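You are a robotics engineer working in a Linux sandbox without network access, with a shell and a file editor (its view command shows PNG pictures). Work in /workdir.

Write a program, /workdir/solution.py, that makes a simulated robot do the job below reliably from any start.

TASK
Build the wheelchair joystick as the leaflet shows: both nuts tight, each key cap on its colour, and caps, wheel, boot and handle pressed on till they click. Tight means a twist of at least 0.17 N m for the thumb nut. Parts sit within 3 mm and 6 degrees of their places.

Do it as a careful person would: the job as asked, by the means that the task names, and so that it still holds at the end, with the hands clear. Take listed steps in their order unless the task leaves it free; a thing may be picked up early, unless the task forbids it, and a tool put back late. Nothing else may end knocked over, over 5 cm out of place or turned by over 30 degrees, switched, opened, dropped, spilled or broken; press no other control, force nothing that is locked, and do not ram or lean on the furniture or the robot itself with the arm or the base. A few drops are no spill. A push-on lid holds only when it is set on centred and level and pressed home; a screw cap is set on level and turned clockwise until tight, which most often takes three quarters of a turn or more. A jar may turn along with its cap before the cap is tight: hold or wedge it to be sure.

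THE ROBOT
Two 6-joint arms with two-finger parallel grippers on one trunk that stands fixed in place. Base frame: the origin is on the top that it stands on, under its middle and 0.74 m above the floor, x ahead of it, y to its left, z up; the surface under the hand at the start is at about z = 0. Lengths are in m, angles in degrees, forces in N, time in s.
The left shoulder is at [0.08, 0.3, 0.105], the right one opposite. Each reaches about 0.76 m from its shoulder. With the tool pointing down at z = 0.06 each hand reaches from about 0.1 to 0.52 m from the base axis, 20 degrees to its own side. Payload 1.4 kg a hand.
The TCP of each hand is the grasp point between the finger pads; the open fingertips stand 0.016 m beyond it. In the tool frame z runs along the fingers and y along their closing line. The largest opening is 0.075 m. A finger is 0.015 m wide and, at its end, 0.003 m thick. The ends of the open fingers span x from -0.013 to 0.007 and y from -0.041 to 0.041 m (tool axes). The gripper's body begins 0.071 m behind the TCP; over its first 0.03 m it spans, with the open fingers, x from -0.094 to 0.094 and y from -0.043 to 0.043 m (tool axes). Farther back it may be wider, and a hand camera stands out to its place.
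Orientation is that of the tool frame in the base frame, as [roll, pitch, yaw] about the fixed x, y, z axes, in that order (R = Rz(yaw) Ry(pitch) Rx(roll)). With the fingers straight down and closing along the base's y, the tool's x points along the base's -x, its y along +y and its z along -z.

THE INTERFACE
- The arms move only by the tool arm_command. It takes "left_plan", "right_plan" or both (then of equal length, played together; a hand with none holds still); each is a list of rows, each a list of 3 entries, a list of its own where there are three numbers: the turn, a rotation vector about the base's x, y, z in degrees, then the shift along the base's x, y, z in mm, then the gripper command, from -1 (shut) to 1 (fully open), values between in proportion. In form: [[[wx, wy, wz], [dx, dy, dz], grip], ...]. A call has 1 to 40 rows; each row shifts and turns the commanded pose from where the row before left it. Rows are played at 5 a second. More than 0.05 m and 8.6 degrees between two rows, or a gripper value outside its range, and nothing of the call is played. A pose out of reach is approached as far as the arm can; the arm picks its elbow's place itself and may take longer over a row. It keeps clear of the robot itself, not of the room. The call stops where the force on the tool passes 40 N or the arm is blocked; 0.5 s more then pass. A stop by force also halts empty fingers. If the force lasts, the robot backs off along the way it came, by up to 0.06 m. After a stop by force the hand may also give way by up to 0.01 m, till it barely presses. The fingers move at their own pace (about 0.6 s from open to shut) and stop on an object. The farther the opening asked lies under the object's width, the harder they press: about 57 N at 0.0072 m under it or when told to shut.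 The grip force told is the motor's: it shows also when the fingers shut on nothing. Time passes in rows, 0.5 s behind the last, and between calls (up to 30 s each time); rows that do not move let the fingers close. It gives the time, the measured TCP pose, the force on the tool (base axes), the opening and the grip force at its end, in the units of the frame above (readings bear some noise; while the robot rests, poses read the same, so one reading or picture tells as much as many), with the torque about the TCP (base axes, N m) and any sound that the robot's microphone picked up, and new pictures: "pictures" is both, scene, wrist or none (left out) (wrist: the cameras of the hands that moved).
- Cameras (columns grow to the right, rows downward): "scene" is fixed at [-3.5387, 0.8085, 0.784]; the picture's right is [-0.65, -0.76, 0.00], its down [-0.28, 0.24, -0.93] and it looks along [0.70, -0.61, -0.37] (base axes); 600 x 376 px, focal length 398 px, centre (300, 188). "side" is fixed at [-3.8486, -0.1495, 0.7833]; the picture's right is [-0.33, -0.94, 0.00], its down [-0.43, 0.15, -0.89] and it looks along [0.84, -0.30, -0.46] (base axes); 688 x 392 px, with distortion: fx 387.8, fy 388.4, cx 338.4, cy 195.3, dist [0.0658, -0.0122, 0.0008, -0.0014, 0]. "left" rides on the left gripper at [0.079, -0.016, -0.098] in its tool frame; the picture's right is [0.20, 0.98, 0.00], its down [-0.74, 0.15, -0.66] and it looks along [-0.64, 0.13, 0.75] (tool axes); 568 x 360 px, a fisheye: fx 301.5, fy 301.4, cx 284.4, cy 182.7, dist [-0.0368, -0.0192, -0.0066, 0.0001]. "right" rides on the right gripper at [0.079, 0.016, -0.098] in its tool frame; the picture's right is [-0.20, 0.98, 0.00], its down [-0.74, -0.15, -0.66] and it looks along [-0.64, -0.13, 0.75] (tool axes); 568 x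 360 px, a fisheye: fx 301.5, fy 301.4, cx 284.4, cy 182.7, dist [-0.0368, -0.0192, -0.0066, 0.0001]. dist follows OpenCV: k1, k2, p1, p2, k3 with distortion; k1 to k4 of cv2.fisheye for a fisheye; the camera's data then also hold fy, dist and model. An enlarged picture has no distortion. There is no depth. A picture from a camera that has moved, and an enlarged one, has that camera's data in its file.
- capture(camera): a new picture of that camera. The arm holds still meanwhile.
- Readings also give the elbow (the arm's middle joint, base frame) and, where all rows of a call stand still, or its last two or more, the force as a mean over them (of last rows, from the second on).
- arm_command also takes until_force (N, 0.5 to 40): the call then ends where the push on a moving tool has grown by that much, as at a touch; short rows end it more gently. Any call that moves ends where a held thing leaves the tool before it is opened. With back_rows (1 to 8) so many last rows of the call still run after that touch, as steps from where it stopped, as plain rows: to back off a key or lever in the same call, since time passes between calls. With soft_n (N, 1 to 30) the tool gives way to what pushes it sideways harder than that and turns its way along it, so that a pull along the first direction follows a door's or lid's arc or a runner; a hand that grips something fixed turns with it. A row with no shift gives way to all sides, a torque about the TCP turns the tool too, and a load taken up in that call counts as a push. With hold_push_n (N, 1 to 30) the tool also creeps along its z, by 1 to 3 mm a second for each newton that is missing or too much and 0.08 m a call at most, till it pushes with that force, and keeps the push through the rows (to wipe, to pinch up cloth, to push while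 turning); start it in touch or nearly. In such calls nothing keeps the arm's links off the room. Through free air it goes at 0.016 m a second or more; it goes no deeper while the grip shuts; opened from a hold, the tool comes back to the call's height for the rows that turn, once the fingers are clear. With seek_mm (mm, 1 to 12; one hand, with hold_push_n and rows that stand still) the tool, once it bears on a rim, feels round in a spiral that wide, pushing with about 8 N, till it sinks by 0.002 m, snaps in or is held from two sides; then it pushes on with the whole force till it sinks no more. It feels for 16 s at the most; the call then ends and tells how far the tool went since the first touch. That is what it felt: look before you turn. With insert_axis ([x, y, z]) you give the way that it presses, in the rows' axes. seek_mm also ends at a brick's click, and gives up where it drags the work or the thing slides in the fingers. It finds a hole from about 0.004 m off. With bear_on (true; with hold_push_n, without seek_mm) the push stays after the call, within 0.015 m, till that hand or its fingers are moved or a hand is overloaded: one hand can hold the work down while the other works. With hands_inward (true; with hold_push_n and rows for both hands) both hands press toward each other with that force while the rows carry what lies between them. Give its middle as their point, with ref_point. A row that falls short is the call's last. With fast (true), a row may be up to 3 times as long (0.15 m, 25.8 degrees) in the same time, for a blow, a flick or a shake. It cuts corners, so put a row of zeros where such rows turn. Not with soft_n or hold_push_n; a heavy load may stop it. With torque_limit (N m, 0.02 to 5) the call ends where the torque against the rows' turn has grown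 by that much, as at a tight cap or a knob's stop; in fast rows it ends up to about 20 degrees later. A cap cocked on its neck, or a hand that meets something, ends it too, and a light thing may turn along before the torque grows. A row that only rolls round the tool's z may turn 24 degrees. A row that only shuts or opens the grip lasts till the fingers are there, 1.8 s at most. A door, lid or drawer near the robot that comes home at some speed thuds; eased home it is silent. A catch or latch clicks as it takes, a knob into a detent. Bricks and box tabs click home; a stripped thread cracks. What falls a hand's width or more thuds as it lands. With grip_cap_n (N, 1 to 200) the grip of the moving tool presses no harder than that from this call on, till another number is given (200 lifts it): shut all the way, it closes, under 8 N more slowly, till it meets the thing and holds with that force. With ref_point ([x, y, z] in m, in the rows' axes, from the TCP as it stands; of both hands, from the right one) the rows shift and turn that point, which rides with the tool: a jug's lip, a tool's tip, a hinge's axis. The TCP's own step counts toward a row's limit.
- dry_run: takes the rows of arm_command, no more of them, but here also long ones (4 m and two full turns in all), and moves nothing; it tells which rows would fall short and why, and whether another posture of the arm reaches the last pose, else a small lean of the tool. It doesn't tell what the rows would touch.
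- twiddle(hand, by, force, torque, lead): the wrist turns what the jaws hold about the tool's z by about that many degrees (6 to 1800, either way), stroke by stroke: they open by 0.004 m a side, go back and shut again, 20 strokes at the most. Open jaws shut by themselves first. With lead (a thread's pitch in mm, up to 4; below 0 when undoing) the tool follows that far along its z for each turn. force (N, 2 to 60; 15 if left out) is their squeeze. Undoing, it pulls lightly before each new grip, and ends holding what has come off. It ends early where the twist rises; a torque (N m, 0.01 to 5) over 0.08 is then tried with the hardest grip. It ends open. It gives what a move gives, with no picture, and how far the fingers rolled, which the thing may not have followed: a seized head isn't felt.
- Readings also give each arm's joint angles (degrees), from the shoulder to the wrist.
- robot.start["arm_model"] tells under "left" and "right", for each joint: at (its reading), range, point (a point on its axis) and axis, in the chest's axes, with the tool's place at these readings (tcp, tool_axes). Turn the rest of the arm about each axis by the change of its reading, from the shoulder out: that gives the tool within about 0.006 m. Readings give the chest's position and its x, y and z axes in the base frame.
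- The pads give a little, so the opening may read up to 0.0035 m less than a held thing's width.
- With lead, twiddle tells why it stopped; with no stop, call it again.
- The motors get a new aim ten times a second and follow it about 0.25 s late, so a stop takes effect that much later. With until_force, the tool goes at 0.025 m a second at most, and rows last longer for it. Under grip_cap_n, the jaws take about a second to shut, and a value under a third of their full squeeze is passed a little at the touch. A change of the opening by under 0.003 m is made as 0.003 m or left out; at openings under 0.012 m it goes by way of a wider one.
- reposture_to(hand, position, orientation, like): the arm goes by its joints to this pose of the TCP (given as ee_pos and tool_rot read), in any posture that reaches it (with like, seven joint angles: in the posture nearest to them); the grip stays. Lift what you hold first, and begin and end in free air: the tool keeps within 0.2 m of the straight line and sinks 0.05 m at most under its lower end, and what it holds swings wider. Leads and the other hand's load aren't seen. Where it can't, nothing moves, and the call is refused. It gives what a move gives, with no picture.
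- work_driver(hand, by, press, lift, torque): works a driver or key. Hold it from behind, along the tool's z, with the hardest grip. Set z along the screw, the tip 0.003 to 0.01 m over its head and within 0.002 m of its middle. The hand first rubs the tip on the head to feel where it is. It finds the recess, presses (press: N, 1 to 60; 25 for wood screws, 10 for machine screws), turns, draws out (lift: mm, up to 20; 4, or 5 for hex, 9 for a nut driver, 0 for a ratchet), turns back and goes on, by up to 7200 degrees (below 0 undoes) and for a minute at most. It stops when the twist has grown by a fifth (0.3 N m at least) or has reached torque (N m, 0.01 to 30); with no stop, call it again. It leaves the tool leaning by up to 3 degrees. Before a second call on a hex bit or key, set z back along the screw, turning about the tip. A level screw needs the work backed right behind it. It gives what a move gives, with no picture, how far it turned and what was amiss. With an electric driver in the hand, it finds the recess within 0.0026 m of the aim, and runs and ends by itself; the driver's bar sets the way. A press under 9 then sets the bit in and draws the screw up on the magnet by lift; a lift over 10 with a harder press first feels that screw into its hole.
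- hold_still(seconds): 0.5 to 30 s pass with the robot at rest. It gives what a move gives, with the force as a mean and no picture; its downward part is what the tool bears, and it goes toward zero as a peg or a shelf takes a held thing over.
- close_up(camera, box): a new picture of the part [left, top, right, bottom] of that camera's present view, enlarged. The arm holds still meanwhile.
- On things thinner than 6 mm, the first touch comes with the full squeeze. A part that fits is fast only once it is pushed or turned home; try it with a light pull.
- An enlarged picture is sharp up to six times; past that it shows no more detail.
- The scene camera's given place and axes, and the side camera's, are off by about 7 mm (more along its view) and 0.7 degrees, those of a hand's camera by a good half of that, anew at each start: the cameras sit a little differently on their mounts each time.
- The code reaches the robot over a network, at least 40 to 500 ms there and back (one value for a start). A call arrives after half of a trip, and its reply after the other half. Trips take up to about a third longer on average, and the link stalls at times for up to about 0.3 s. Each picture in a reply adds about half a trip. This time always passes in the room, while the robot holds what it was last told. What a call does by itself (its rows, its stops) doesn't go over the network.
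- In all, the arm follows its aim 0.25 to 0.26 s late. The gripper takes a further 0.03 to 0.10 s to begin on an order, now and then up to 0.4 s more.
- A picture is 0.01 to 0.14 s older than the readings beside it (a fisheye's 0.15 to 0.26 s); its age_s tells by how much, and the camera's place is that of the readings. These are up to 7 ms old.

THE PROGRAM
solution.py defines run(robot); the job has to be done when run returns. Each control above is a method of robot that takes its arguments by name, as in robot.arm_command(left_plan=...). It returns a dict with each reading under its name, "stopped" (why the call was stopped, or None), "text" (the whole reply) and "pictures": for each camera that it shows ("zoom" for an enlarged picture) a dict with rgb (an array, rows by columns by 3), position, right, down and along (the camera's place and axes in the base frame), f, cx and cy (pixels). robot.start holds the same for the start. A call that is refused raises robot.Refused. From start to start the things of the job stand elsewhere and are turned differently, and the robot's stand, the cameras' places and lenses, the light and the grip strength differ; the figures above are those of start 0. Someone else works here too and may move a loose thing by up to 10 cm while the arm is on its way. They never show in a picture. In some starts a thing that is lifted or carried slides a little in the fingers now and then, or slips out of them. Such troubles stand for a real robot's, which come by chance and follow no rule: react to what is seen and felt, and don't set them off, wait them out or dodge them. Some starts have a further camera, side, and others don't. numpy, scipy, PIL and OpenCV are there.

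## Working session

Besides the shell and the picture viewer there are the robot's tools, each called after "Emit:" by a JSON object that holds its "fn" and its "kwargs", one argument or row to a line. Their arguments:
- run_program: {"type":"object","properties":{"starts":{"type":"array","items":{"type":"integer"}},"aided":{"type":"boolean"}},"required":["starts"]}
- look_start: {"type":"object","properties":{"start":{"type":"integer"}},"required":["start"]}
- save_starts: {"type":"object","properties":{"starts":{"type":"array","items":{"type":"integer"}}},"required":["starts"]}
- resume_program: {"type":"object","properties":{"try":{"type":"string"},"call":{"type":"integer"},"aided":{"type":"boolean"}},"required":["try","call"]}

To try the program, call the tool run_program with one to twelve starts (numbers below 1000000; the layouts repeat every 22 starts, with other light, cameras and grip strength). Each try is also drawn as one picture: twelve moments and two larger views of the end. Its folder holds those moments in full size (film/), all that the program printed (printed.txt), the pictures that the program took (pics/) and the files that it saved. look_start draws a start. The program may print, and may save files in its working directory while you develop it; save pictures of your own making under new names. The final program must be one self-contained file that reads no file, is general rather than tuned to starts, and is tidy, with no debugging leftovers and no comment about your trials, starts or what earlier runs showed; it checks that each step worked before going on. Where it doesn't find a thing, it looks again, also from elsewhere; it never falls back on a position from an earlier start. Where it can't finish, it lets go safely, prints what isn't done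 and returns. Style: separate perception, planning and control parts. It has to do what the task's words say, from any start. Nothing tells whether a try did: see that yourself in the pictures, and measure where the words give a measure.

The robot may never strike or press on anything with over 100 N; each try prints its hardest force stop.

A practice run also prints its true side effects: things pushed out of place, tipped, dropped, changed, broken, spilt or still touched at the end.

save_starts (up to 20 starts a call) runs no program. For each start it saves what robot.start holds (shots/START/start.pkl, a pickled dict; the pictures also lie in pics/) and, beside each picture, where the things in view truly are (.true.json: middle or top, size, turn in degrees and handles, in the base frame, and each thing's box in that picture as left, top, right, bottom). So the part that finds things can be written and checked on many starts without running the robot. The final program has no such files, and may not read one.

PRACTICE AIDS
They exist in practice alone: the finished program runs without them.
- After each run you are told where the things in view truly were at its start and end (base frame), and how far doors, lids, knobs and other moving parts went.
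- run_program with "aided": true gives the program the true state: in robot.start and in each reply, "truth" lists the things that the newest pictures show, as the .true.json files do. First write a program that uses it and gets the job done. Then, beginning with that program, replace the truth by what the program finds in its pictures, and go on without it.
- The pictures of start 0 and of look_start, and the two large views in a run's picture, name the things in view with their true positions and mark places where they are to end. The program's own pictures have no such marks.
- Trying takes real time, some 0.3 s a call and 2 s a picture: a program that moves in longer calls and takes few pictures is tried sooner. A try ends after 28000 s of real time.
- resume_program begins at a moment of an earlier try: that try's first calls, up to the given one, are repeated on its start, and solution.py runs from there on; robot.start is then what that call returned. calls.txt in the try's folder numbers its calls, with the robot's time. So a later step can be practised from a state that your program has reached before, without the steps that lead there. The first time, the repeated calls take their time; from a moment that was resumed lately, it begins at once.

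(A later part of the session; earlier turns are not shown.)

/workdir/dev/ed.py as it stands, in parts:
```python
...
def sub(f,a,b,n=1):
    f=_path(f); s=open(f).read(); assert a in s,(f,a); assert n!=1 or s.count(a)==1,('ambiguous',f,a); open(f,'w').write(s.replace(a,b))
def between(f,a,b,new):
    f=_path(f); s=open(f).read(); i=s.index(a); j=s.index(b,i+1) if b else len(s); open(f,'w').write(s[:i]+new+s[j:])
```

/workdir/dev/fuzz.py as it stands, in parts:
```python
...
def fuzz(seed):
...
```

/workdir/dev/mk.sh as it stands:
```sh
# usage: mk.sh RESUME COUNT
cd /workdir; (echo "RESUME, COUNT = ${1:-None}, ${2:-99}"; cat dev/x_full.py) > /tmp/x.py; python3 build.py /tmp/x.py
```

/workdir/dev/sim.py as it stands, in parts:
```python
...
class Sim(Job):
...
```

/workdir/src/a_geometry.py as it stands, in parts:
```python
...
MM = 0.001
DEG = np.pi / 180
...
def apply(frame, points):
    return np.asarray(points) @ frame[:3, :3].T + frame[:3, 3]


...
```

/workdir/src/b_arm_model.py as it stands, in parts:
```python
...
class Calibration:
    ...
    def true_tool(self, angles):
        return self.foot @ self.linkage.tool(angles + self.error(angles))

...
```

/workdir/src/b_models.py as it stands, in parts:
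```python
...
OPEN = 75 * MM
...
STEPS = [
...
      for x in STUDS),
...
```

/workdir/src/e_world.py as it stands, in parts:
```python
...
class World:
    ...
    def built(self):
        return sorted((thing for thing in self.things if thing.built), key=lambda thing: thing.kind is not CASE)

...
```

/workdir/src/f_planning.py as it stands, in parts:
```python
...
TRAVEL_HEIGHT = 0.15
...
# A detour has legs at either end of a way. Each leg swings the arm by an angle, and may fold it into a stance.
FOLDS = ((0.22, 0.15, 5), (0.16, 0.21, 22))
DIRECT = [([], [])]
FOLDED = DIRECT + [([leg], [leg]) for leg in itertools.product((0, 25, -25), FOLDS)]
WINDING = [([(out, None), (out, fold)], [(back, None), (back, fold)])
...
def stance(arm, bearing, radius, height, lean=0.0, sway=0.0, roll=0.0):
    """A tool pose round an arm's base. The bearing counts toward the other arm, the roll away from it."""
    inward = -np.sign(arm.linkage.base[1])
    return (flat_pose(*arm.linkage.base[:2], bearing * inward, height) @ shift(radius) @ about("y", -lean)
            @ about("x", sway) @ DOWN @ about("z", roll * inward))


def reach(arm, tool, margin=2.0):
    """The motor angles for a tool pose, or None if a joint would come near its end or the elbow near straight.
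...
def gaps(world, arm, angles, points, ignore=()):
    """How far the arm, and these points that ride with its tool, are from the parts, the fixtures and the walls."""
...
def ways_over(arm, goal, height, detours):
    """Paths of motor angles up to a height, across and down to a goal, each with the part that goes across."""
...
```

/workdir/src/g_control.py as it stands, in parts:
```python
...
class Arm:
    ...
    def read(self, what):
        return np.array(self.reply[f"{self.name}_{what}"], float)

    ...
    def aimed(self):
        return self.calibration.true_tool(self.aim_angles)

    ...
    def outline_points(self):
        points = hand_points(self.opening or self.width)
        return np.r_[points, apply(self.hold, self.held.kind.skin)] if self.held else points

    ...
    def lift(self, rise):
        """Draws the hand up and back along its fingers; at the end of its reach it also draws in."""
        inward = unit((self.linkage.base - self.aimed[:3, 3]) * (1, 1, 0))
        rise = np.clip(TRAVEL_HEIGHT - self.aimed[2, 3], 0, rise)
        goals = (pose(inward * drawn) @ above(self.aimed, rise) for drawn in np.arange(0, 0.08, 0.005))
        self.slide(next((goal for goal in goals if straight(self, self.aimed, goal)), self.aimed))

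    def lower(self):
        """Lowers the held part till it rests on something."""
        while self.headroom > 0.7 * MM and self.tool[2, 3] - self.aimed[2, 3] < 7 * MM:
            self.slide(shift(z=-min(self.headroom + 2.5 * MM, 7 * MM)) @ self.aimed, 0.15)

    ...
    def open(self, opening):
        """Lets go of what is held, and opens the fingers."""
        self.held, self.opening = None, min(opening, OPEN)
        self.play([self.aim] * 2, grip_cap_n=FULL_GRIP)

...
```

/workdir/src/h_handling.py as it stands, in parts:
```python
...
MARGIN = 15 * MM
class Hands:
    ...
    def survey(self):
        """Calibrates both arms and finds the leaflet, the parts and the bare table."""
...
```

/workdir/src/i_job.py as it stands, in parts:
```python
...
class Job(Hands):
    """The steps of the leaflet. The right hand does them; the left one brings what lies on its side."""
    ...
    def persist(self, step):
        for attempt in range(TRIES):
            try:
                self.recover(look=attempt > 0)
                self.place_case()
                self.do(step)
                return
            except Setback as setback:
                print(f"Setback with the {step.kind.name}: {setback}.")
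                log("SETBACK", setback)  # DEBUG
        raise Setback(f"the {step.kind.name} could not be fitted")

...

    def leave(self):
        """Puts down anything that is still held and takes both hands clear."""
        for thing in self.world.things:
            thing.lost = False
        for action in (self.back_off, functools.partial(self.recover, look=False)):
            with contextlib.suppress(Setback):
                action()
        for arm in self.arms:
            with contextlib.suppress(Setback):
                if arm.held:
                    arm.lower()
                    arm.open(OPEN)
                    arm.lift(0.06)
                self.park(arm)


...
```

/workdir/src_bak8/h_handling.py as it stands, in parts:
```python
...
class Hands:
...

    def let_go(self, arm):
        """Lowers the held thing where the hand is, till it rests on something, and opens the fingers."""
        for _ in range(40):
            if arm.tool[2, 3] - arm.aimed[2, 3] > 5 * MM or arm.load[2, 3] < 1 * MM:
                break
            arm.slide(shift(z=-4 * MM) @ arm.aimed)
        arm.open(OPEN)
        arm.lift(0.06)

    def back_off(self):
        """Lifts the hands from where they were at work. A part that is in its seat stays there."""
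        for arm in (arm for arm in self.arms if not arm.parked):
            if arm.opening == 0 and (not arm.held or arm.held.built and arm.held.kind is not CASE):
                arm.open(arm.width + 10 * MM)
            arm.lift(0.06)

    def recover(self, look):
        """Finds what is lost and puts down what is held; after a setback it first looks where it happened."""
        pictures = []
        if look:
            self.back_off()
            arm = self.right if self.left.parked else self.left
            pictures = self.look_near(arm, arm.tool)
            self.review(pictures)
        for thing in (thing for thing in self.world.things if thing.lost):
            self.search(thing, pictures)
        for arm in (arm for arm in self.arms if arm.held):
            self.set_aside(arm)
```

```bash
cd /workdir && cp -r src src_bak11 && cat > /tmp/t10.py <<'E'
exec(open("/workdir/dev/fuzz.py").read().rsplit("if __name__",1)[0])
old=Sim.travel
def travel(s,arm,goal,margin=MARGIN):
    try: old(s,arm,goal,margin)
    except Setback:
        w=s.world; pts=arm.outline_points()
        print('from',arm.aimed[:3,3]/MM,arm.aim_angles/DEG, 'goal', goal[:3,3]/MM)
        for fold in [(0.16,0.21,22),(0.13,0.21,22),(0.12,0.2,10),(0.13,0.16,5),(0.11,0.18,15),(0.13,0.25,35),(0.10,0.25,35),(0.15,0.16,10),(0.2,0.3,50),(0.14,0.3,50)]:
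            a=reach(arm,stance(arm,0,*fold))
            if a is None: print(fold,'unreachable'); continue
            out=[]
            for sw in (0,-15,-25,-35):
              for dt in ([([(sw,fold)],[(0,fold)])],):
                for (path,across) in ways_over(arm,goal,TRAVEL_HEIGHT,dt):
                    room=np.array([(*gaps(w,arm,a,pts),apply(arm.calibration.true_tool(a),pts)[:,2].min()-10*MM) for a in across])/MM
                    out.append((sw,room.min(0).round(1).tolist()))
            print(fold,out)
        print('start room',room[0])
        raise
Sim.travel=travel
fuzz(134)
E
timeout 500 python3 /tmp/t10.py 2>&1 | tail -30
```

```text
from [  35.26 -116.28   51.96] [124.75 -25.77 143.64  61.5  -14.04 -93.33] goal [ 360.93 -412.61   49.01]
(0.16, 0.21, 22) [(0, [50.0, -3.3, 206.8, 35.0]), (-15, [50.0, 4.8, 206.8, 35.0]), (-25, [50.0, 0.9, 206.8, 35.0]), (-35, [50.0, -2.6, 206.8, 35.0])]
(0.13, 0.21, 22) unreachable
(0.12, 0.2, 10) unreachable
(0.13, 0.16, 5) unreachable
(0.11, 0.18, 15) unreachable
(0.13, 0.25, 35) unreachable
(0.1, 0.25, 35) unreachable
(0.15, 0.16, 10) [(0, [50.0, -21.3, 206.8, 35.0]), (-15, [50.0, -20.7, 206.8, 35.0]), (-25, [50.0, -19.9, 206.8, 35.0]), (-35, [50.0, -16.1, 206.8, 35.0])]
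(0.2, 0.3, 50) [(0, [50.0, -28.3, 206.8, 35.0]), (-15, [50.0, -22.8, 206.8, 35.0]), (-25, [50.0, -7.0, 206.8, 35.0]), (-35, [50.0, 6.1, 206.8, 35.0])]
(0.14, 0.3, 50) [(0, [50.0, 9.2, 206.8, 35.0]), (-15, [50.0, 15.8, 206.8, 35.0]), (-25, [50.0, 18.6, 206.8, 35.0]), (-35, [50.0, 18.6, 206.8, 35.0])]
start room [ 50.    18.56 559.28 117.93]
134 036_start24 FAIL no way right 25s 0 case:r0>(-51,0.29) board:r-15
```

```bash
cd /workdir && cat > /tmp/e.py <<'E'
exec(open('/workdir/dev/ed.py').read())
sub('f_planning.py','FOLDS = ((0.22, 0.15, 5), (0.16, 0.21, 22))','FOLDS = ((0.22, 0.15, 5), (0.16, 0.21, 22), (0.14, 0.3, 50))')
sub('f_planning.py','itertools.product((0, 25, -25), FOLDS)]','itertools.product((0, 25, -25), FOLDS[:2])]')
E
python3 /tmp/e.py; cat dev/ed.py; timeout 500 python3 dev/fuzz.py 134 135 1;  timeout 500 python3 dev/fuzz.py 128 129 1
```

```text
def _path(f): return f if f.startswith(('/','src','dev')) else '/workdir/src/'+f
def sub(f,a,b,n=1):
    f=_path(f); s=open(f).read(); assert a in s,(f,a); assert n!=1 or s.count(a)==1,('ambiguous',f,a); open(f,'w').write(s.replace(a,b))
def between(f,a,b,new):
    f=_path(f); s=open(f).read(); i=s.index(a); j=s.index(b,i+1) if b else len(s); open(f,'w').write(s[:i]+new+s[j:])
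134 036_start24 ok 49s 0 case:r0>(-51,0.29) board:r-15>(-20,0.32) [moved stick unit [283. 206.]] unit:l0>(76,0.24) handle:r0~>(0,0.30) handle:r-33>(0,0.30)
128 036_start40 ok 29s 0 case:l0>(64,0.38) case:r0>(-12,0.29) board:l0>(64,0.30) unit:l0>(60,0.30) cover:l0>(64,0.34) [moved handle [131. -87.]] handle:r-33~>(72,0.30)
```

```bash
cd /workdir && cat src/a_geometry.py src/b_models.py
```

```text
"""Builds the wheelchair joystick with two arms and their hand cameras.

The file has five parts: geometry, part models, perception, planning and control; the job itself comes last.
Poses are 4 x 4 matrices and lengths are in metres; only the part drawings are in millimetres.
"""
import contextlib
import copy
import functools
import itertools

import cv2
import numpy as np
from scipy import sparse
from scipy.linalg import block_diag
from scipy.ndimage import gaussian_filter1d
from scipy.sparse.csgraph import connected_components
from scipy.spatial import ConvexHull
from scipy.spatial.transform import Rotation

MM = 0.001
DEG = np.pi / 180


class Setback(Exception):
    """A step did not work; the caller may look again and retry."""


# ======================================================================================================================
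# Geometry
# ======================================================================================================================

def pose(position=(0, 0, 0), rotation=None):
    result = np.eye(4)
    result[:3, 3] = position
    if rotation is not None:
        result[:3, :3] = rotation
    return result


def turn(vector):
    return cv2.Rodrigues(np.asarray(vector, float))[0]


def turn_vector(rotation):
    return Rotation.from_matrix(rotation[:3, :3]).as_rotvec()


def shift(x=0.0, y=0.0, z=0.0):
    return pose((x, y, z))


def about(axis, degrees):
    return pose(rotation=turn(np.eye(3)["xyz".index(axis)] * degrees * DEG))


def flat_pose(x, y, yaw=0.0, z=0.0):
    return shift(x, y, z) @ about("z", yaw)


def inverse(frame):
    return pose(-frame[:3, 3] @ frame[:3, :3], frame[:3, :3].T)


def apply(frame, points):
    return np.asarray(points) @ frame[:3, :3].T + frame[:3, 3]


def nudge(frame, step):
    """The frame turned by step[:3] about its own origin and shifted by step[3:], both in the outer axes."""
    return pose(frame[:3, 3] + step[3:], turn(step[:3]) @ frame[:3, :3])


def step_between(start, end):
    return np.r_[turn_vector(end[:3, :3] @ start[:3, :3].T), end[:3, 3] - start[:3, 3]]


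def distance(one, other):
    return float(np.linalg.norm(one[:2, 3] - other[:2, 3]))


def yaw_of(frame):
    return np.arctan2(frame[1, 0], frame[0, 0]) / DEG


def levelled(frame):
    return flat_pose(*frame[:2, 3], yaw_of(frame), frame[2, 3])


def tilt_of(frame):
    return np.arccos(np.clip(frame[2, 2], -1, 1)) / DEG


def wrap(degrees, period=360):
    return (degrees + period / 2) % period - period / 2


def unit(vectors):
    return vectors / np.maximum(np.linalg.norm(vectors, axis=-1, keepdims=True), 1e-12)


def square_up(matrix):
    u, _, v = np.linalg.svd(matrix)
    return u @ v


def cross_matrices(vectors):
    return np.cross(np.eye(3), vectors[..., None, :])


def carried(offset):
    """Turns a step of a frame into the step of another that rides with it at an offset."""
    return np.block([[np.eye(3), np.zeros((3, 3))], [-cross_matrices(np.asarray(offset)), np.eye(3)]])


class Piece:
    """A convex piece of a thing, drawn in millimetres. Its outline is looked for in pictures if it is traced."""

    def __init__(self, points, colour, traced=True):
        self.points = np.asarray(points, float) * MM
        self.colour, self.traced = colour, traced
        hull = ConvexHull(self.points)
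        self.planes, face = np.unique(hull.equations.round(7), axis=0, return_inverse=True)
        edges = [(*np.delete(corners, k), face[i], face[j])
                 for i, (corners, neighbours) in enumerate(zip(hull.simplices, hull.neighbors))
                 for k, j in enumerate(neighbours) if i < j and face[i] != face[j]]
        self.edges = np.array(edges)
        self.centre = (self.points.min(0) + self.points.max(0)) / 2
        self.radius = np.linalg.norm(self.points - self.centre, axis=1).max()

    def outline(self, eye):
        """The two ends of every edge on the outline as seen from the eye."""
        facing = self.planes[:, :3] @ eye + self.planes[:, 3] > 0
        edges = self.edges[facing[self.edges[:, 2]] != facing[self.edges[:, 3]]]
        return self.points[edges[:, 0]], self.points[edges[:, 1]]

    def hit(self, eye, rays):
        """How far each unit ray from the eye goes till it meets the piece; infinite where it misses."""
        depth = np.full(len(rays), np.inf)
        offset = self.centre - eye
        near = np.flatnonzero(offset @ offset - (rays @ offset) ** 2 < self.radius ** 2)
        if len(near):
            slope = rays[near] @ self.planes[:, :3].T
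            reach = -(self.planes[:, :3] @ eye + self.planes[:, 3]) / np.where(slope == 0, 1e-12, slope)
            enter = np.where(slope < 0, reach, -np.inf).max(1)
            leave = np.where(slope >= 0, reach, np.inf).min(1)
            depth[near] = np.where((enter < leave) & (enter > 0), enter, np.inf)
        return depth

    def gap(self, points):
        """A lower bound on each point's distance from the piece; negative inside."""
        return (points @ self.planes[:, :3].T + self.planes[:, 3]).max(1)


def lathe(profile, x=0.0, y=0.0, sides=32):
    """The corners of a round body, from (radius, height) pairs."""
    angles = np.arange(sides) * 2 * np.pi / sides
    return [(x + r * np.cos(a), y + r * np.sin(a), z) for r, z in profile for a in angles]


def slab(length, width, corner, levels, x=0.0, y=0.0):
    """The corners of a box with rounded upright edges, from (inset, height) pairs."""
    points = []
    for (inset, z), quarter in itertools.product(levels, range(4)):
        sx, sy = [(1, 1), (-1, 1), (-1, -1), (1, -1)][quarter]
        radius = max(corner - inset, 0.0)
        for a in (quarter + np.linspace(0, 1, 6 if corner > 2 else 3)) * np.pi / 2:
            points.append((x + sx * (length / 2 - inset - radius) + radius * np.cos(a),
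                           y + sy * (width / 2 - inset - radius) + radius * np.sin(a), z))
    return points


def block(length, width, bottom, top, x=0.0, y=0.0):
    return [(x + i * length / 2, y + j * width / 2, z) for i in (-1, 1) for j in (-1, 1) for z in (bottom, top)]


# ======================================================================================================================
# Part models. Colours are relative to the table top's.
# ======================================================================================================================

TABLE = np.ones(3)
DARK = np.array([0.27, 0.30, 0.36])
BLACK = np.array([0.21, 0.22, 0.26])
SHELL = np.array([0.32, 0.36, 0.46])
PANEL = np.array([0.72, 0.80, 0.99])
PALE = np.array([0.95, 1.03, 1.24])
PEARL = np.array([0.90, 0.96, 1.15])
STEEL = np.array([1.05, 1.12, 1.32])
BRASS = np.array([0.85, 0.66, 0.20])
BLUE = np.array([0.28, 0.52, 1.10])
ORANGE = np.array([1.15, 0.63, 0.25])
RED = np.array([0.88, 0.28, 0.29])
YELLOW = np.array([1.10, 0.98, 0.26])
GREEN = np.array([0.30, 0.68, 0.40])
LACQUER = np.array([0.22, 0.50, 0.32])
OPEN = 75 * MM
FULL_GRIP = 200
PADS = np.array([0, 0, 10 * MM])  # Where the fingers bear on a part, in the tool frame.


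@functools.lru_cache(maxsize=40)
def hand_model(opening):
    """The fingers and the gripper's body in the tool frame, for an opening in millimetres."""
    def level(z, back, front_thickness, back_thickness):
        face = 1.33 * (16 - z) / 50
        return [(back, face, z), (6, face, z), (6, front_thickness, z), (back, back_thickness, z)]

    tip = level(15.7, -5.3, 1.9, 1.5) + [(5.4, 1.6, 16)] + level(14.7, -6.3, 2.7, 2.5)
    levels = [tip, level(-10, -29.8, 7, 4.5), level(-25, -44, 13.3, 8), level(-46, -68, 22.7, 12),
              level(-72, -94, 24, 20)]
    pieces = [Piece([(x, side * (y + opening / 2), z) for x, y, z in levels[k] + levels[k + 1]], DARK, k < 3)
              for side in (-1, 1) for k in range(4)]
    return pieces + [Piece(block(104, 88, -130, -66, x=-42), DARK, False)]


def hand_points(opening):
    """Points along the hand's lower edges and under its body and camera, for checking clearance."""
    levels = np.array([(16, -6, 3), (-10, -30, 7), (-25, -44, 14.5), (-46, -68, 25), (-68, -94, 27)])
    heights = np.arange(16, -69, -6.0)
    back, thickness = (np.interp(-heights, -levels[:, 0], levels[:, k]) for k in (1, 2))
    fingers = [(x, side * (opening / MM / 2 + y), z) for z, b, t in zip(heights, back, thickness)
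               for x, y in ((6, 0), (6, t), (b, 0), (b, 0.9 * t), (b / 2 + 3, t)) for side in (-1, 1)]
    body = itertools.product(np.linspace(-94, 12, 13), np.linspace(-56, 56, 11), (-68,))
    camera = itertools.product(np.linspace(30, 100, 6), np.linspace(-38, 38, 7), (-72,))
    return np.array(fingers + list(body) + list(camera)) * MM


class Grip:
    """Where the fingers take a part, in millimetres: their tips' height, the width, and the hand's possible yaws.

    The hand comes in over the part's top, unless it comes astride a thin part. It may be rolled round a lying one.
    """

    def __init__(self, tips, width, yaws, x=0.0, y=0.0, force=FULL_GRIP, astride=False, roll=0.0):
        self.tips = np.array([x, y, tips]) * MM
        self.width, self.yaws, self.force, self.astride, self.roll = width * MM, yaws, force, astride, roll

    def tool(self, yaw, lean=0.0):
        """The tool's pose in the part's frame. A positive lean, about the closing line, lowers the camera."""
        rise = 6 * MM * (np.cos(lean * DEG) + abs(np.sin(lean * DEG)))
        return (pose(self.tips + (0, 0, rise)) @ about("x", self.roll) @ about("z", yaw) @ about("y", -lean)
                @ DOWN @ pose(-PADS))


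class Kind:
    """A kind of part. Its frame lies in the middle of its underside.

    period is the yaw after which it repeats, and level the height in millimetres at which it is looked for.
    """

    def __init__(self, name, pieces, period, grips, level):
        self.name, self.pieces, self.period, self.grips, self.level = name, pieces, period, grips, level * MM
        self.corners = np.concatenate([piece.points for piece in pieces])
        self.low, self.high = self.corners.min(0), self.corners.max(0)
        self.long = self.high[0] > 0.06
        self.upright, self.rest = self, np.eye(4)
        self.box = np.array(list(itertools.product(*zip(self.low, self.high))))
        self.skin = np.array(list(itertools.product(
            *(np.linspace(a, b, 2 + int((b - a) / (12 * MM))) for a, b in zip(self.low[:2], self.high[:2])),
            (self.low[2], self.high[2]))))


def tipped(kind, rest, grips, level):
    """A kind as it lies on its side; rest is the upright kind's frame in the new one."""
    pieces = [Piece(apply(rest, piece.points) / MM, piece.colour, piece.traced) for piece in kind.pieces]
    result = Kind("lying " + kind.name, pieces, 360, grips, level)
    result.upright, result.rest = kind, rest
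    return result


def disc(radius, z, x=0.0, y=0.0):
    return lathe([(radius, z - 0.02), (radius, z)], x, y)


def peg(radius, bottom, top, chamfer, x=0.0, y=0.0):
    return lathe([(radius, bottom), (radius, top - chamfer), (radius - chamfer, top)], x, y)


ANY_YAW = tuple(range(0, 360, 15))
STUDS = (-76.9, 76.9)
KEYS = {"green": (GREEN, -18), "yellow": (YELLOW, 0), "red": (RED, 18)}

CASE_SHELL = np.array(slab(180, 56, 7.9, [(3.1, 0), (0.4, 2.8), (0, 33.2), (0.75, 34)]))

CASE = Kind("case", [
    Piece(CASE_SHELL[CASE_SHELL[:, 2] < 3], DARK),
    *(Piece(CASE_SHELL[CASE_SHELL[:, 0] * side > 0], DARK) for side in (-1, 1)),
    *(Piece(CASE_SHELL[CASE_SHELL[:, 1] * side > 24.5], DARK) for side in (-1, 1)),
    *(Piece(lathe([(6.5, 3), (6.5, 34)], x, sides=12), DARK, False) for x in STUDS),
    Piece([(-90 - z, y, x + 17.5) for x, y, z in lathe([(4.8, -1), (4.8, 11.8)], sides=16)], BLACK),
    *(Piece(peg(3, 34.5, 55, 0.8, x), STEEL) for x in STUDS),
], 360, [Grip(12, 56, (0, 180), x) for x in (0, -25, 25, -45, 45)], 15)

BOARD = Kind("circuit board", [
    Piece(block(58, 42, 0, 1.6), LACQUER),
    Piece(slab(17.8, 17.8, 0.7, [(0, 1.6), (0, 19.2), (0.5, 19.7)], y=-1.9), BLACK),
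    *(Piece(peg(3.4, 1.6, 10.7, 0.4, x, -12), STEEL) for x in (-21, 21)),
    *(Piece(disc(2.6, 1.65, x, 13), 0.7 * TABLE, False) for x in (-21, 21)),
], 360, [Grip(7, 18, (0, 180), y=-2), Grip(12.5, 18, (90, 270), y=-2)], 2)

UNIT = Kind("stick unit", [
    Piece(slab(32, 32, 0.6, [(0, 0), (0, 22.8), (0.4, 23.2)]), BLUE),
    Piece(lathe([(11, 23.2), (10.2, 25.2), (8.2, 27), (5, 28.2)]), BLACK),
    Piece(peg(5, 28.2, 85.6, 1), np.array([0.95, 0.98, 1.08])),
], 90, [Grip(52, 10, ANY_YAW), Grip(31, 10, ANY_YAW, astride=True)], 15)

COVER = Kind("cover", [
    Piece(slab(180, 56, 8.1, [(0, 0), (0, 9.3), (0.6, 9.9)]), SHELL),
    Piece(block(64, 52, 9.9, 9.95, x=-30), PANEL),
    *(Piece(disc(8.3, 10, -12, y), colour) for colour, y in KEYS.values()),
    *(Piece(peg(3, 10, 15.8, 1, -12, y), PALE) for _, y in KEYS.values()),
    Piece(peg(3, 10, 18.8, 1.3, -43), PANEL),
    Piece(lathe([(16.3, 9.9), (16.3, 15)], 30), SHELL),
], 360, [Grip(2.5, 56, (0, 180), x) for x in (0, -20, 20, -40, 40)], 9)

NUT = Kind("thumb nut", [
    Piece(lathe([(10.4, 3.4), (10.9, 3.9), (10.9, 12.5), (10.4, 13)]), BRASS),
    Piece(disc(3.27, 13.05), np.array([0.4, 0.2, 0.05])),
    Piece(lathe([(7, 0), (7, 3.4)]), 0.6 * BRASS, False),
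], 0, [Grip(4, 21.5, ANY_YAW)], 9)

CAPS = {name: Kind(name + " cap", [Piece(lathe([(6.7, 0), (7, 0.3), (7, 10.7), (5.8, 12)]), colour)], 0,
                   [Grip(4, 14, ANY_YAW)], 9) for name, (colour, _) in KEYS.items()}

WHEEL = Kind("speed wheel", [Piece(lathe([(10.85, 0), (10.85, 15), (9.85, 16)]), PEARL)], 0,
             [Grip(4.5, 21.5, ANY_YAW)], 15)

BOOT = Kind("rubber boot", [
    Piece(lathe([(21.3, 0), (21.3, 8.4), (16, 11)]), BLACK),
    Piece(lathe([(16.3, 10.5), (18.4, 12.6), (13.4, 15.2)]), BLACK),
    Piece(lathe([(13.5, 15), (15.5, 17), (10.5, 19.7)]), BLACK),
    Piece(lathe([(10, 20), (11.9, 22), (6.3, 26)]), BLACK),
], 0, [Grip(3.5, 42.5, ANY_YAW, force=10)], 9)

HANDLE = Kind("handle", [
    Piece(lathe([(10.3, 0), (10.1, 16)]), ORANGE),
    Piece(lathe([(10.1, 16), (15.2, 29), (16.2, 39), (12.7, 47), (5.6, 50.4)]), ORANGE),
], 0, [Grip(20, 32, ANY_YAW)], 15)
LYING_HANDLE = tipped(HANDLE, shift(z=14.5 * MM) @ about("y", 79.5) @ shift(z=-25 * MM), [
    Grip(8, 32, (0, 180), 12), *(Grip(10.5, 32, (0, 180), 12, roll=roll) for roll in (-12, 12))], 15)

PARTS = [COVER, CASE, BOARD, UNIT, HANDLE, BOOT, NUT, NUT, WHEEL, *CAPS.values()]

RESTING = {kind: [kind] for kind in (CASE, BOARD, UNIT, COVER, NUT, WHEEL, BOOT, *CAPS.values())}
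RESTING[HANDLE] = [LYING_HANDLE, HANDLE]


class Step:
    """A step of the leaflet: a part, the part that bears it, its seat there, and how it is made fast.

    heights, in millimetres over the seat: where the part is clear of all, where its fit begins, under which it is
    surely in, and where it rests. The hand takes the given yaw in the host's frame. A spigot is a pin, in the seat's
    frame, that the part goes over.
    """

    def __init__(self, kind, host, seat, heights, fastening=None, yaw=0, spigot=None):
        self.kind, self.host, self.fastening, self.yaw, self.spigot = kind, host, fastening, yaw, spigot
        self.seat = pose(np.array(seat) * MM)
        self.clear, self.mouth, self.home, self.rest = np.array(heights) * MM
        self.aside = 65 * MM if kind.long else kind.high[1] + 13 * MM if spigot else 0.0


def stick_over(seat):
    return UNIT, [Piece(peg(5, 36 - seat, 55.6 - seat, 1), UNIT.pieces[-1].colour)]


STEPS = [
    Step(BOARD, CASE, (-31, 0, 8), (47, 7, 3.5, 0)),
    Step(UNIT, CASE, (30, 0, 4), (51, 8, 4, 0)),
    Step(COVER, CASE, (0, 0, 34), (56, 21, 4, 0)),
    *(Step(NUT, COVER, (x, 0, 9.9), (14, 11, 7.6, 5.5), "screw", spigot=(CASE, [Piece(peg(3, 0, 11.1, 0.8), STEEL)]))
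      for x in STUDS),
    *(Step(CAPS[name], COVER, (-12, y, 9.9), (13, 6, 3.5, 1), "press", 90) for name, (_, y) in KEYS.items()),
    Step(WHEEL, COVER, (-43, 0, 9.9), (16, 9, 5.2, 1.5), "press"),
    Step(BOOT, COVER, (30, 0, 9.9), (46, 22, 9, 5), "press", spigot=stick_over(9.9)),
    Step(HANDLE, COVER, (30, 0, 40), (16, 15.6, 5, 1), "press", spigot=stick_over(40)),
]

LEAFLET_WIDTH, LEAFLET_LEAN = 0.42, 26.8
```

```bash
cd /workdir && cat > /tmp/e.py <<'E'
exec(open('/workdir/dev/ed.py').read())
sub('i_job.py','''            except Setback as setback:
                print(f"Setback with''','''            except (Setback, self.right.robot.Refused) as setback:
                print(f"Setback with''')
between('i_job.py','    def leave(self):',None,'''    def let_go(self, arm):
        if arm.held:
            arm.lower()
            arm.open(OPEN)
            arm.lift(0.06)

    def leave(self):
        """Puts down anything that is still held and takes both hands clear, each as far as it can be done."""
        for thing in self.world.things:
            thing.lost = False
        actions = [self.back_off, functools.partial(self.recover, look=False)]
        actions += [functools.partial(action, arm) for arm in self.arms for action in (self.let_go, self.park)]
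        for action in actions:
            try:
                action()
            except Exception as trouble:
                print(f"While taking the hands clear: {trouble}.")


def run(robot):
    job, left = Job(robot), list(STEPS)
    try:
        job.survey()
        while left:
            job.persist(left[0])
            left.pop(0)
    except Exception as trouble:  # Whatever it is, the hands still have to let go.
        print(f"Stopped: {trouble}. Not done: {', '.join(step.kind.name for step in left)}.")
    job.leave()
    if not left:
        print("The joystick is built.")
''')
E
python3 /tmp/e.py && sh dev/mk.sh && cat src/e_world.py src/e_finding.py
```

```text
WALL_GAP = 20 * MM


class World:
    """What is known of the table top."""

    def __init__(self, arms):
        self.arms, self.things = arms, []
        post = [Piece(lathe([(55, 0), (55, 600)], sides=12), DARK, False)]
        self.mast = (post, np.eye(4))
        self.pedestals = {arm.name: ([Piece(lathe([(38, 0), (50, 85), (50, 125), (35, 160)], sides=12), DARK, False)],
                                     shift(*arm.linkage.base[:2])) for arm in arms}
        self.leaflet, self.failed_grasps = [], []
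        self.places = self.bare = None
        self.edges = np.array([(1.0, 0.0, -2.0)])

    @property
    def fixtures(self):
        return [self.mast, *self.pedestals.values(), *self.leaflet]

    @property
    def built(self):
        return sorted((thing for thing in self.things if thing.built), key=lambda thing: thing.kind is not CASE)

    @property
    def loose(self):
        return [thing for thing in self.things if not thing.built and not thing.lost]

    def bodies(self, *but):
        return [thing.body for thing in self.built + self.loose if thing not in but]

    def part(self, kind):
        return next(thing for thing in self.things if thing.kind.upright is kind)

    def with_only(self, *things):
        """The same table with no loose parts on it but these."""
        result = copy.copy(self)
        result.things = [thing for thing in self.things if thing.built or thing in things]
        return result

    def group(self, thing):
        """What moves along with a thing."""
        return self.built if thing.built else [thing]

    def sight(self, thing):
        """The shape by which a thing is seen, and the things in that shape: a covered case is seen with all on it."""
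        if thing.kind is CASE and self.part(COVER).built:
            return merged(self.built), self.built
        return thing.kind, [thing]

    def move(self, thing, frame):
        change = frame @ inverse(thing.pose)
        for moved in self.group(thing):
            moved.pose = frame if moved is thing else change @ moved.pose

    def obstacles(self, arm, ignore=()):
        """The parts that an arm may meet, and the other hand; that is parked before this one moves."""
        hands = [(hand_model(round(OPEN / MM)), other.tool) for other in self.arms if other is not arm and other.parked]
        return hands + self.bodies(*(self.group(arm.held) if arm.held else ()), *ignore)

    def footprint(self, thing, margin=0.0):
        return thing.covers(np.dstack([self.places, np.full(self.places.shape[:2], thing.middle[2])]), margin)

    def learn_table(self, chart):
        """Notes where the table top is bare but for the parts, and the edges beyond which there may be a wall."""
        bare, seen = chart.bare()
        self.places = chart.places
        for thing in self.built + self.loose:
            bare |= self.footprint(thing, 6 * MM + 0.7 * min(thing.kind.high[2], 0.04)) & seen
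        broad = cv2.morphologyEx(cv2.medianBlur(bare.astype(np.uint8), 5), cv2.MORPH_OPEN, np.ones((9, 9)))
        patch = cv2.connectedComponents(broad)[1]
        self.bare = patch == 1 + np.bincount(patch.ravel())[1:].argmax()
        edges = ConvexHull(self.places[self.bare]).equations
        self.edges = edges[edges[:, 0] > -0.5]

    def wall_gap(self, points):
        return WALL_GAP - (points[:, :2] @ self.edges[:, :2].T + self.edges[:, 2]).max()

    def free_space(self, ignore=()):
        """A function that tells how far points on the table are from anything on it and from its edge."""
        free = self.bare.copy()
        for thing in self.built + self.loose:
            if thing not in ignore:
                free &= ~self.footprint(thing)
        room = cv2.distanceTransform(np.pad(free, 1).astype(np.uint8), cv2.DIST_L2, 5) * CELL

        def room_at(points):
            cells = np.clip((points[..., :2] - self.places[0, 0]) / CELL + 1.5, 0, np.array(room.shape) - 1).astype(int)
            return room[cells[..., 0], cells[..., 1]]

        return room_at


def find_leaflet(landmarks):
    """The leaning leaflet, as a wedge that surely holds it, from the landmarks printed on it."""
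    points = landmarks[(landmarks[:, 2] > 0.015) & (landmarks[:, 2] < 0.28) & (landmarks[:, 0] > 0.1)
                       & (np.linalg.norm(landmarks[:, :2], axis=1) < 1.0)]
    lean, best = np.tan(LEAFLET_LEAN * DEG), (12, None)
    for yaw in np.arange(0, 360, 0.5):
        local = apply(about("z", -yaw), points)
        depth = local[:, 1] - lean * local[:, 2]
        together = np.abs(depth - depth[:, None]) < 6 * MM
        count = (together & (depth > 0.1)).sum(1)
        if len(points) and count.max() > best[0]:
            on = together[count.argmax()]
            best = count.max(), (yaw, np.median(depth[on]), np.sort(local[on, 0]))
    if best[1] is None:
        return []
    yaw, depth, sideways = best[1]
    middle = np.median(sideways)
    sideways = sideways[np.abs(sideways - middle) < 0.75 * LEAFLET_WIDTH]
    low, high = sideways[1] - 0.01, sideways[-2] + 0.01
    ends = np.array([min(low, high - LEAFLET_WIDTH), max(high, low + LEAFLET_WIDTH)]) / MM
    wedge = Piece([(x, y, z) for x in ends for y, z in ((-3, 0), (133, 268), (196, 0))], PALE, False)
    return [([wedge], about("z", yaw) @ shift(y=depth))]


# ======================================================================================================================
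# Perception: finding the parts
# ======================================================================================================================

CELL = 2.5 * MM
EMPHASIS = np.array([0.5, 1, 1], np.float32)  # Brightness counts less than hue, since shadows change it.
WORK_AREA = np.array([(-0.06, -0.92), (0.76, 0.74)])


class Thing:
    """A part on the table.

    It is built once it is in its seat, fast once it has clicked or is tight, and lost while its place is not known.
    """

    def __init__(self, kind, frame, lost=False):
        self.kind, self.pose, self.built, self.fast, self.lost = kind, frame, kind is CASE, False, lost

    def lose(self, frame):
        """Notes that the thing got away near a pose. The case takes along what is built on it."""
        self.lost = True
        if self.kind is not CASE:
            self.pose, self.built = frame, False

    @property
    def body(self):
        return self.kind.pieces, self.pose

    @property
    def middle(self):
        return apply(self.pose, (self.kind.low + self.kind.high) / 2)

    def covers(self, points, margin=0.0):
        """Which points lie in the thing's box, widened by a margin."""
        local = apply(inverse(self.pose), points)
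        return np.all((local > self.kind.low - margin) & (local < self.kind.high + margin), axis=-1)


class Chart:
    """The table as a set of pictures shows it, drawn from above on a grid."""

    def __init__(self, pictures, blinds, area=WORK_AREA):
        self.pictures, self.low = pictures, area[0]
        self.places = np.stack(np.meshgrid(*(np.arange(a, b, CELL) for a, b in area.T), indexing="ij"), axis=-1)
        self.clear = [self.clear_view(picture, blinds) for picture in pictures]
        self.levels = {}

    @staticmethod
    def clear_view(picture, blinds):
        """A coarse mask of the pixels that show neither the hand nor one of the blinds."""
        grid = np.mgrid[2:picture.size[0]:4, 2:picture.size[1]:4].T
        pixels = grid.reshape(-1, 2)
        depth = first_hits(picture.riders + blinds, picture.camera[:3, 3], picture.rays(pixels))[0]
        mask = (np.isinf(depth) & picture.inside(pixels, 0)).reshape(grid.shape[:2]).astype(np.uint8)
        return cv2.erode(mask, np.ones((3, 3))) > 0

    def samples(self, height):
        """For each picture: the cells that it shows at a height, their pixels, and how much they count."""
        places = np.c_[self.places.reshape(-1, 2), np.full(self.places[..., 0].size, height)]
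        for picture, clear in zip(self.pictures, self.clear):
            eye = picture.camera[:3, 3]
            squares = np.sum((places - eye) ** 2, axis=1)
            cells = np.flatnonzero(squares < (2.3 * (eye[2] - height)) ** 2)
            pixels = picture.pixels(places[cells])
            keep = picture.inside(pixels)
            cells, pixels = cells[keep], pixels[keep].round().astype(int)
            keep = clear[tuple(np.minimum(pixels[:, ::-1] // 4, np.array(clear.shape) - 1).T)]
            yield picture, cells[keep], tuple(pixels[keep, ::-1].T), (0.06 / squares[cells[keep]]) ** 2

    def level(self, height):
        """Each cell's mean colour at a height; cells that no picture shows look like bare table."""
        if height not in self.levels:
            total, weight = np.zeros((self.places[..., 0].size, 3)), np.full((self.places[..., 0].size, 1), 1e-6)
            for picture, cells, pixels, weights in self.samples(height):
                total[cells] += (picture.colours[pixels] - OPPONENT @ TABLE) * weights[:, None]
                weight[cells, 0] += weights
            self.levels[height] = (total / weight).reshape(*self.places.shape[:2], 3).astype(np.float32)
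        return self.levels[height]

    def bare(self):
        """Which cells were seen as bare table, and which were seen at all."""
        votes, views = np.zeros((2, self.places[..., 0].size))
        for picture, cells, pixels, _ in self.samples(0.0):
            votes[cells] += picture.table_top()[pixels]
            views[cells] += 1
        return (votes > 0.3 * views).reshape(self.places.shape[:2]), (views > 0).reshape(self.places.shape[:2])

    def candidates(self, kind, count):
        """The poses at which the chart looks most like a part, each with its likeness."""
        stride = 2 if kind.high[0] > 0.015 else 1
        image = cv2.blur(self.level(kind.level), (stride, stride))[::stride, ::stride] * EMPHASIS
        layers = cv2.split(image)
        energy = sum(layer ** 2 for layer in layers)
        best, best_yaw = np.full(energy.shape, -9.0), np.zeros(energy.shape)
        colours, weights = top_view(kind, stride * CELL)
        for yaw in np.arange(0, max(kind.period, 1), 7.5 if kind.long else 18):
            spin = cv2.getRotationMatrix2D((len(weights) // 2,) * 2, float(yaw), 1)
            pattern, mask = (cv2.warpAffine(layer, spin, weights.shape) for layer in (colours * EMPHASIS, weights))
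            mask /= mask.sum()
            pattern -= np.tensordot(mask, pattern, 2)
            shared = sum(cv2.filter2D(layer, -1, pattern[..., c] * mask) for c, layer in enumerate(layers))
            variance = cv2.filter2D(energy, -1, mask) - sum(cv2.filter2D(layer, -1, mask) ** 2 for layer in layers)
            likeness = (2 * shared - variance) / np.sum(pattern ** 2 * mask[..., None])
            best_yaw[likeness > best] = yaw
            best = np.maximum(best, likeness)
        peaks = np.argwhere((best == cv2.dilate(best, np.ones((9, 9)))) & (best > 0.15))
        peaks = sorted(map(tuple, peaks), key=lambda peak: -best[peak])[:count]
        return [(flat_pose(*self.places[::stride, ::stride][peak], best_yaw[peak]), best[peak]) for peak in peaks]


@functools.lru_cache(maxsize=None)
def top_view(kind, cell):
    """A part's colours from above as they differ from the table's, and weights for it and for a ring round it."""
    half = int(np.linalg.norm(kind.corners[:, :2], axis=1).max() / cell) + 8
    side = (np.arange(4 * (2 * half + 1)) - 1.5 - 4 * half) * cell / 4
    places = np.stack(np.meshgrid(side, side, [0], indexing="ij"), axis=-1).reshape(-1, 3)
    pieces = [piece for piece in kind.pieces if piece.points[:, 2].min() < kind.level + 8 * MM]
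    eye = np.array([0, 0, 5.0])
    depth, colours, _ = first_hits([(pieces, np.eye(4))], eye, unit(places - eye))
    layers = np.c_[(colours - TABLE) @ OPPONENT.T, np.isfinite(depth)].astype(np.float32)
    layers = cv2.resize(layers.reshape(len(side), len(side), 4), (2 * half + 1,) * 2, interpolation=cv2.INTER_AREA)
    inside = layers[..., 3]
    gap = 1 + int(kind.level / (7 * MM))
    outer, inner = (cv2.dilate(inside, cv2.getStructuringElement(cv2.MORPH_ELLIPSE, (2 * k + 1,) * 2))
                    for k in (gap + 3, gap))
    ring = outer - inner
    return cv2.GaussianBlur(layers[..., :3], (0, 0), 0.8), inside + ring * inside.sum() / ring.sum()


def best_views(pictures, frame, kind, count):
    """The nearest pictures that show a part."""
    points = apply(frame, np.r_[kind.box * 0.6, [(kind.low + kind.high) / 2]])
    rated = []
    for picture in pictures:
        eye = picture.camera[:3, 3]
        seen = picture.inside(picture.pixels(points), 6)
        seen &= np.isinf(first_hits(picture.riders, eye, unit(points - eye))[0])
        if seen.mean() > 0.5 and np.linalg.norm(points[-1] - eye) < 0.6:
            rated.append((np.linalg.norm(points[-1] - eye) / seen.mean(), picture))
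    return [picture for _, picture in sorted(rated, key=lambda entry: entry[0])[:count]]


def verify(pictures, kind, frame, others):
    """Fits a part near a rough pose, and turned end for end if that may be so."""
    views = best_views(pictures, frame, kind, 5)
    starts = [frame, nudge(frame, (0, 0, np.pi, 0, 0, 0))] if kind.period == 360 else [frame]
    searches = np.array([16, 12, 9, 6, 4, 3, 2, 1.5][0 if kind.high[2] > 0.03 else 3:]) * MM
    fits = [fit_outline(views, kind.pieces, start, (0.5, 0.5, 8, 8, 8, 3), others, searches) for start in starts]
    return max(fits, key=lambda fit: fit.length)


def find(chart, kinds, known):
    """The best supported sighting of a part, in any of its ways to rest, that is none of the known things."""
    def taken(place):
        return any(thing.covers((*place[:2, 3], thing.middle[2])) for thing in known)

    best = (0.9, None)
    for kind in kinds:
        for frame, likeness in chart.candidates(kind, 6):
            if likeness + 0.9 <= best[0] or taken(frame):
                continue
            fit = verify(chart.pictures, kind, frame, [thing.body for thing in known])
            log("   candidate", kind.name, frame[:3, 3] / MM, likeness, fit.support, fit.length / MM, fit.pose[2, 3] / MM)  # DEBUG
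            if fit.good(0.35) and likeness + fit.support > best[0] and not taken(fit.pose):
                best = likeness + fit.support, Thing(kind, fit.pose)
    return best[1]


def refit(picture, kind, frame, others, spread):
    """Fits a part that stands level within a millimetre or two of a pose."""
    return fit_outline([picture], kind.pieces, levelled(frame), spread, others + picture.riders,
                       np.array([2, 1, 0.6]) * MM)


def follow_up(picture, kind, frame, others):
    """Fits a part that may have shifted by some millimetres. Its height and lean are let go last."""
    rough = fit_outline([picture], kind.pieces, levelled(frame), (0.03, 0.03, 3, 4, 4, 0.03), others + picture.riders,
                        np.array([6, 4, 2]) * MM)
    return fit_outline([picture], kind.pieces, rough.pose, (0.3, 0.3, 2, 2, 2, 0.3), others + picture.riders,
                       np.array([1.2, 1, 0.6]) * MM)


def squashed(kind, hold, width):
    """A soft part's pieces as the fingers press them out of round."""
    line, loss = hold[1, :3], 1 - (width + 0.5 * MM) / kind.grips[0].width
    return [Piece((piece.points - loss * np.outer(piece.points @ line, line)) / MM, piece.colour)
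            for piece in kind.pieces]


def refit_in_hand(picture, kind, hold, others, lifted):
    """A held part's pose in the tool's frame.

    One camera cannot tell a small part's shift along the pads from a shift downward. But while the part stands on the
    table only the first can happen, and once it is lifted only the second; a big part may then also pitch.
    """
    pads = pose(apply(picture.tool, PADS)) @ about("z", yaw_of(picture.tool @ about("z", 90)) - 90)
    pieces = squashed(kind, hold, picture.opening) if kind is BOOT else kind.pieces
    big = kind.long or kind.high[2] > 30 * MM
    spread = (0.2, 4, 0.4, 0.3, 0.3, 3) if lifted and big else (0.2, 0.3, 0.4, 0.05, 0.3, 3) if lifted else (
        0.2, 0.3, 0.4, 1.5, 0.3, 0.1)

    def fitted(drop, pitch):
        start = pads @ shift(z=-drop * MM) @ about("y", pitch) @ inverse(pads) @ picture.tool @ hold
        fit = fit_outline([picture], pieces, start, spread, others + [picture.hand],
                          np.array([3, 2, 1, 0.6]) * MM, pads)
        fit.pose = inverse(picture.tool) @ fit.pose
        return fit

    firm = fitted(0, 0)
    drops = (0, 4, 8, 12) if lifted and firm.support < 0.8 else ()
    slides = itertools.product(drops, (0, -7, 7, -15, 15) if big else (0,))
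    slid = max([firm, *itertools.starmap(fitted, slides)], key=lambda fit: fit.merit)
    log("   in hand", kind.name, "firm", step_between(hold, firm.pose) / U, firm.support, "slid", step_between(hold, slid.pose) / U, slid.support)  # DEBUG
    fit = slid if slid.good(max(firm.support + 0.15, 0.6)) else firm
    show(picture, pieces, Fit(picture.tool @ fit.pose))  # DEBUG
    return fit


def find_spigot(picture, pieces, seat, others):
    """The seat's pose as the pin on it shows it."""
    fit = fit_outline([picture], pieces, seat, (0.01, 0.01, 0.01, 1.2, 1.2, 0.1), others + picture.riders,
                      np.array([2.5, 1.5, 1, 0.6]) * MM)
    log("   spigot", step_between(seat, fit.pose)[3:] / MM, fit.support, fit.weakest, fit.length / MM); show(picture, pieces, fit)  # DEBUG
    return fit.pose if fit.good(0.5, 8 * MM) else seat


def merged(things):
    """One kind made of several things as they stand, in the frame of the first."""
    pieces = [Piece(apply(inverse(things[0].pose) @ thing.pose, piece.points) / MM, piece.colour, piece.traced)
              for thing in things for piece in thing.kind.pieces]
    return Kind("joystick", pieces, 360, [], 43 if any(thing.kind is COVER for thing in things) else 15)


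def pocket_contrast(pictures, frame):
    """How strongly the pictures show walls across the floor of a case, at the end where its pocket belongs."""
    floor, steps = apply(frame, np.mgrid[6:55, -8:9:2, 7:8].reshape(3, -1).T * MM), [0.0]
    for picture in pictures:
        eye, pixels = picture.camera[:3, 3], picture.pixels(floor)
        depth = first_hits([(CASE.pieces, frame), *picture.riders], eye, unit(floor - eye))[0]
        seen = picture.inside(pixels, 4) & (depth > np.linalg.norm(floor - eye, axis=1))
        profile = np.where(seen, picture.sample(pixels)[:, 0], np.nan).reshape(49, -1).mean(1)
        steps += [step for step in np.abs(np.diff(np.log(profile[::2] + 0.02), 2)) if np.isfinite(step)]
    return np.mean(steps)


def rest_on_table(thing, pictures, others):
    """Fits a thing again now that the table's height is known well."""
    views = best_views(pictures, thing.pose, thing.kind, 6)
    place = thing.pose[:3, 3]
    if views:
        place = views[0].on_level(views[0].pixels(place), 0.0)[0]
    thing.pose = fit_outline(views, thing.kind.pieces, flat_pose(*place[:2], yaw_of(thing.pose)),
                             (0.05, 0.05, 5, 4, 4, 0.3), others, np.array([4, 3, 2, 1.5]) * MM).pose
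    if thing.kind is CASE:
        turned = thing.pose @ about("z", 180)
        if pocket_contrast(views, turned) > max(2 * pocket_contrast(views, thing.pose), 0.05):
            thing.pose = turned


def anchors_of(things, pictures):
    """Points of known height on the parts, with the ray to them in every picture that shows them well."""
    anchors = []
    for thing in things:
        kind, others = thing.kind, [other.body for other in things if other is not thing]
        ends = (-0.06, 0.06) if kind.long else (0.0,)
        marks = np.array([(x, 0, kind.level) for x in ends])
        rays = [[] for _ in marks]
        for picture in best_views(pictures, thing.pose, kind, 12):
            fit = fit_outline([picture], kind.pieces, thing.pose, (0.2, 0.2, 0.3, 1.5, 1.5, 0.5), others,
                              np.array([2, 1.5, 1]) * MM)
            for mark, own in zip(apply(fit.pose, marks), rays):
                if fit.good(0.7, 25 * MM) and picture.inside(picture.pixels(mark), 12)[0]:
                    own.append((pictures.index(picture), unit(apply(inverse(picture.camera), mark))))
        anchors += [((*mark[:2], kind.level), own) for mark, own in zip(apply(thing.pose, marks), rays) if len(own) > 1]
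    return anchors
```

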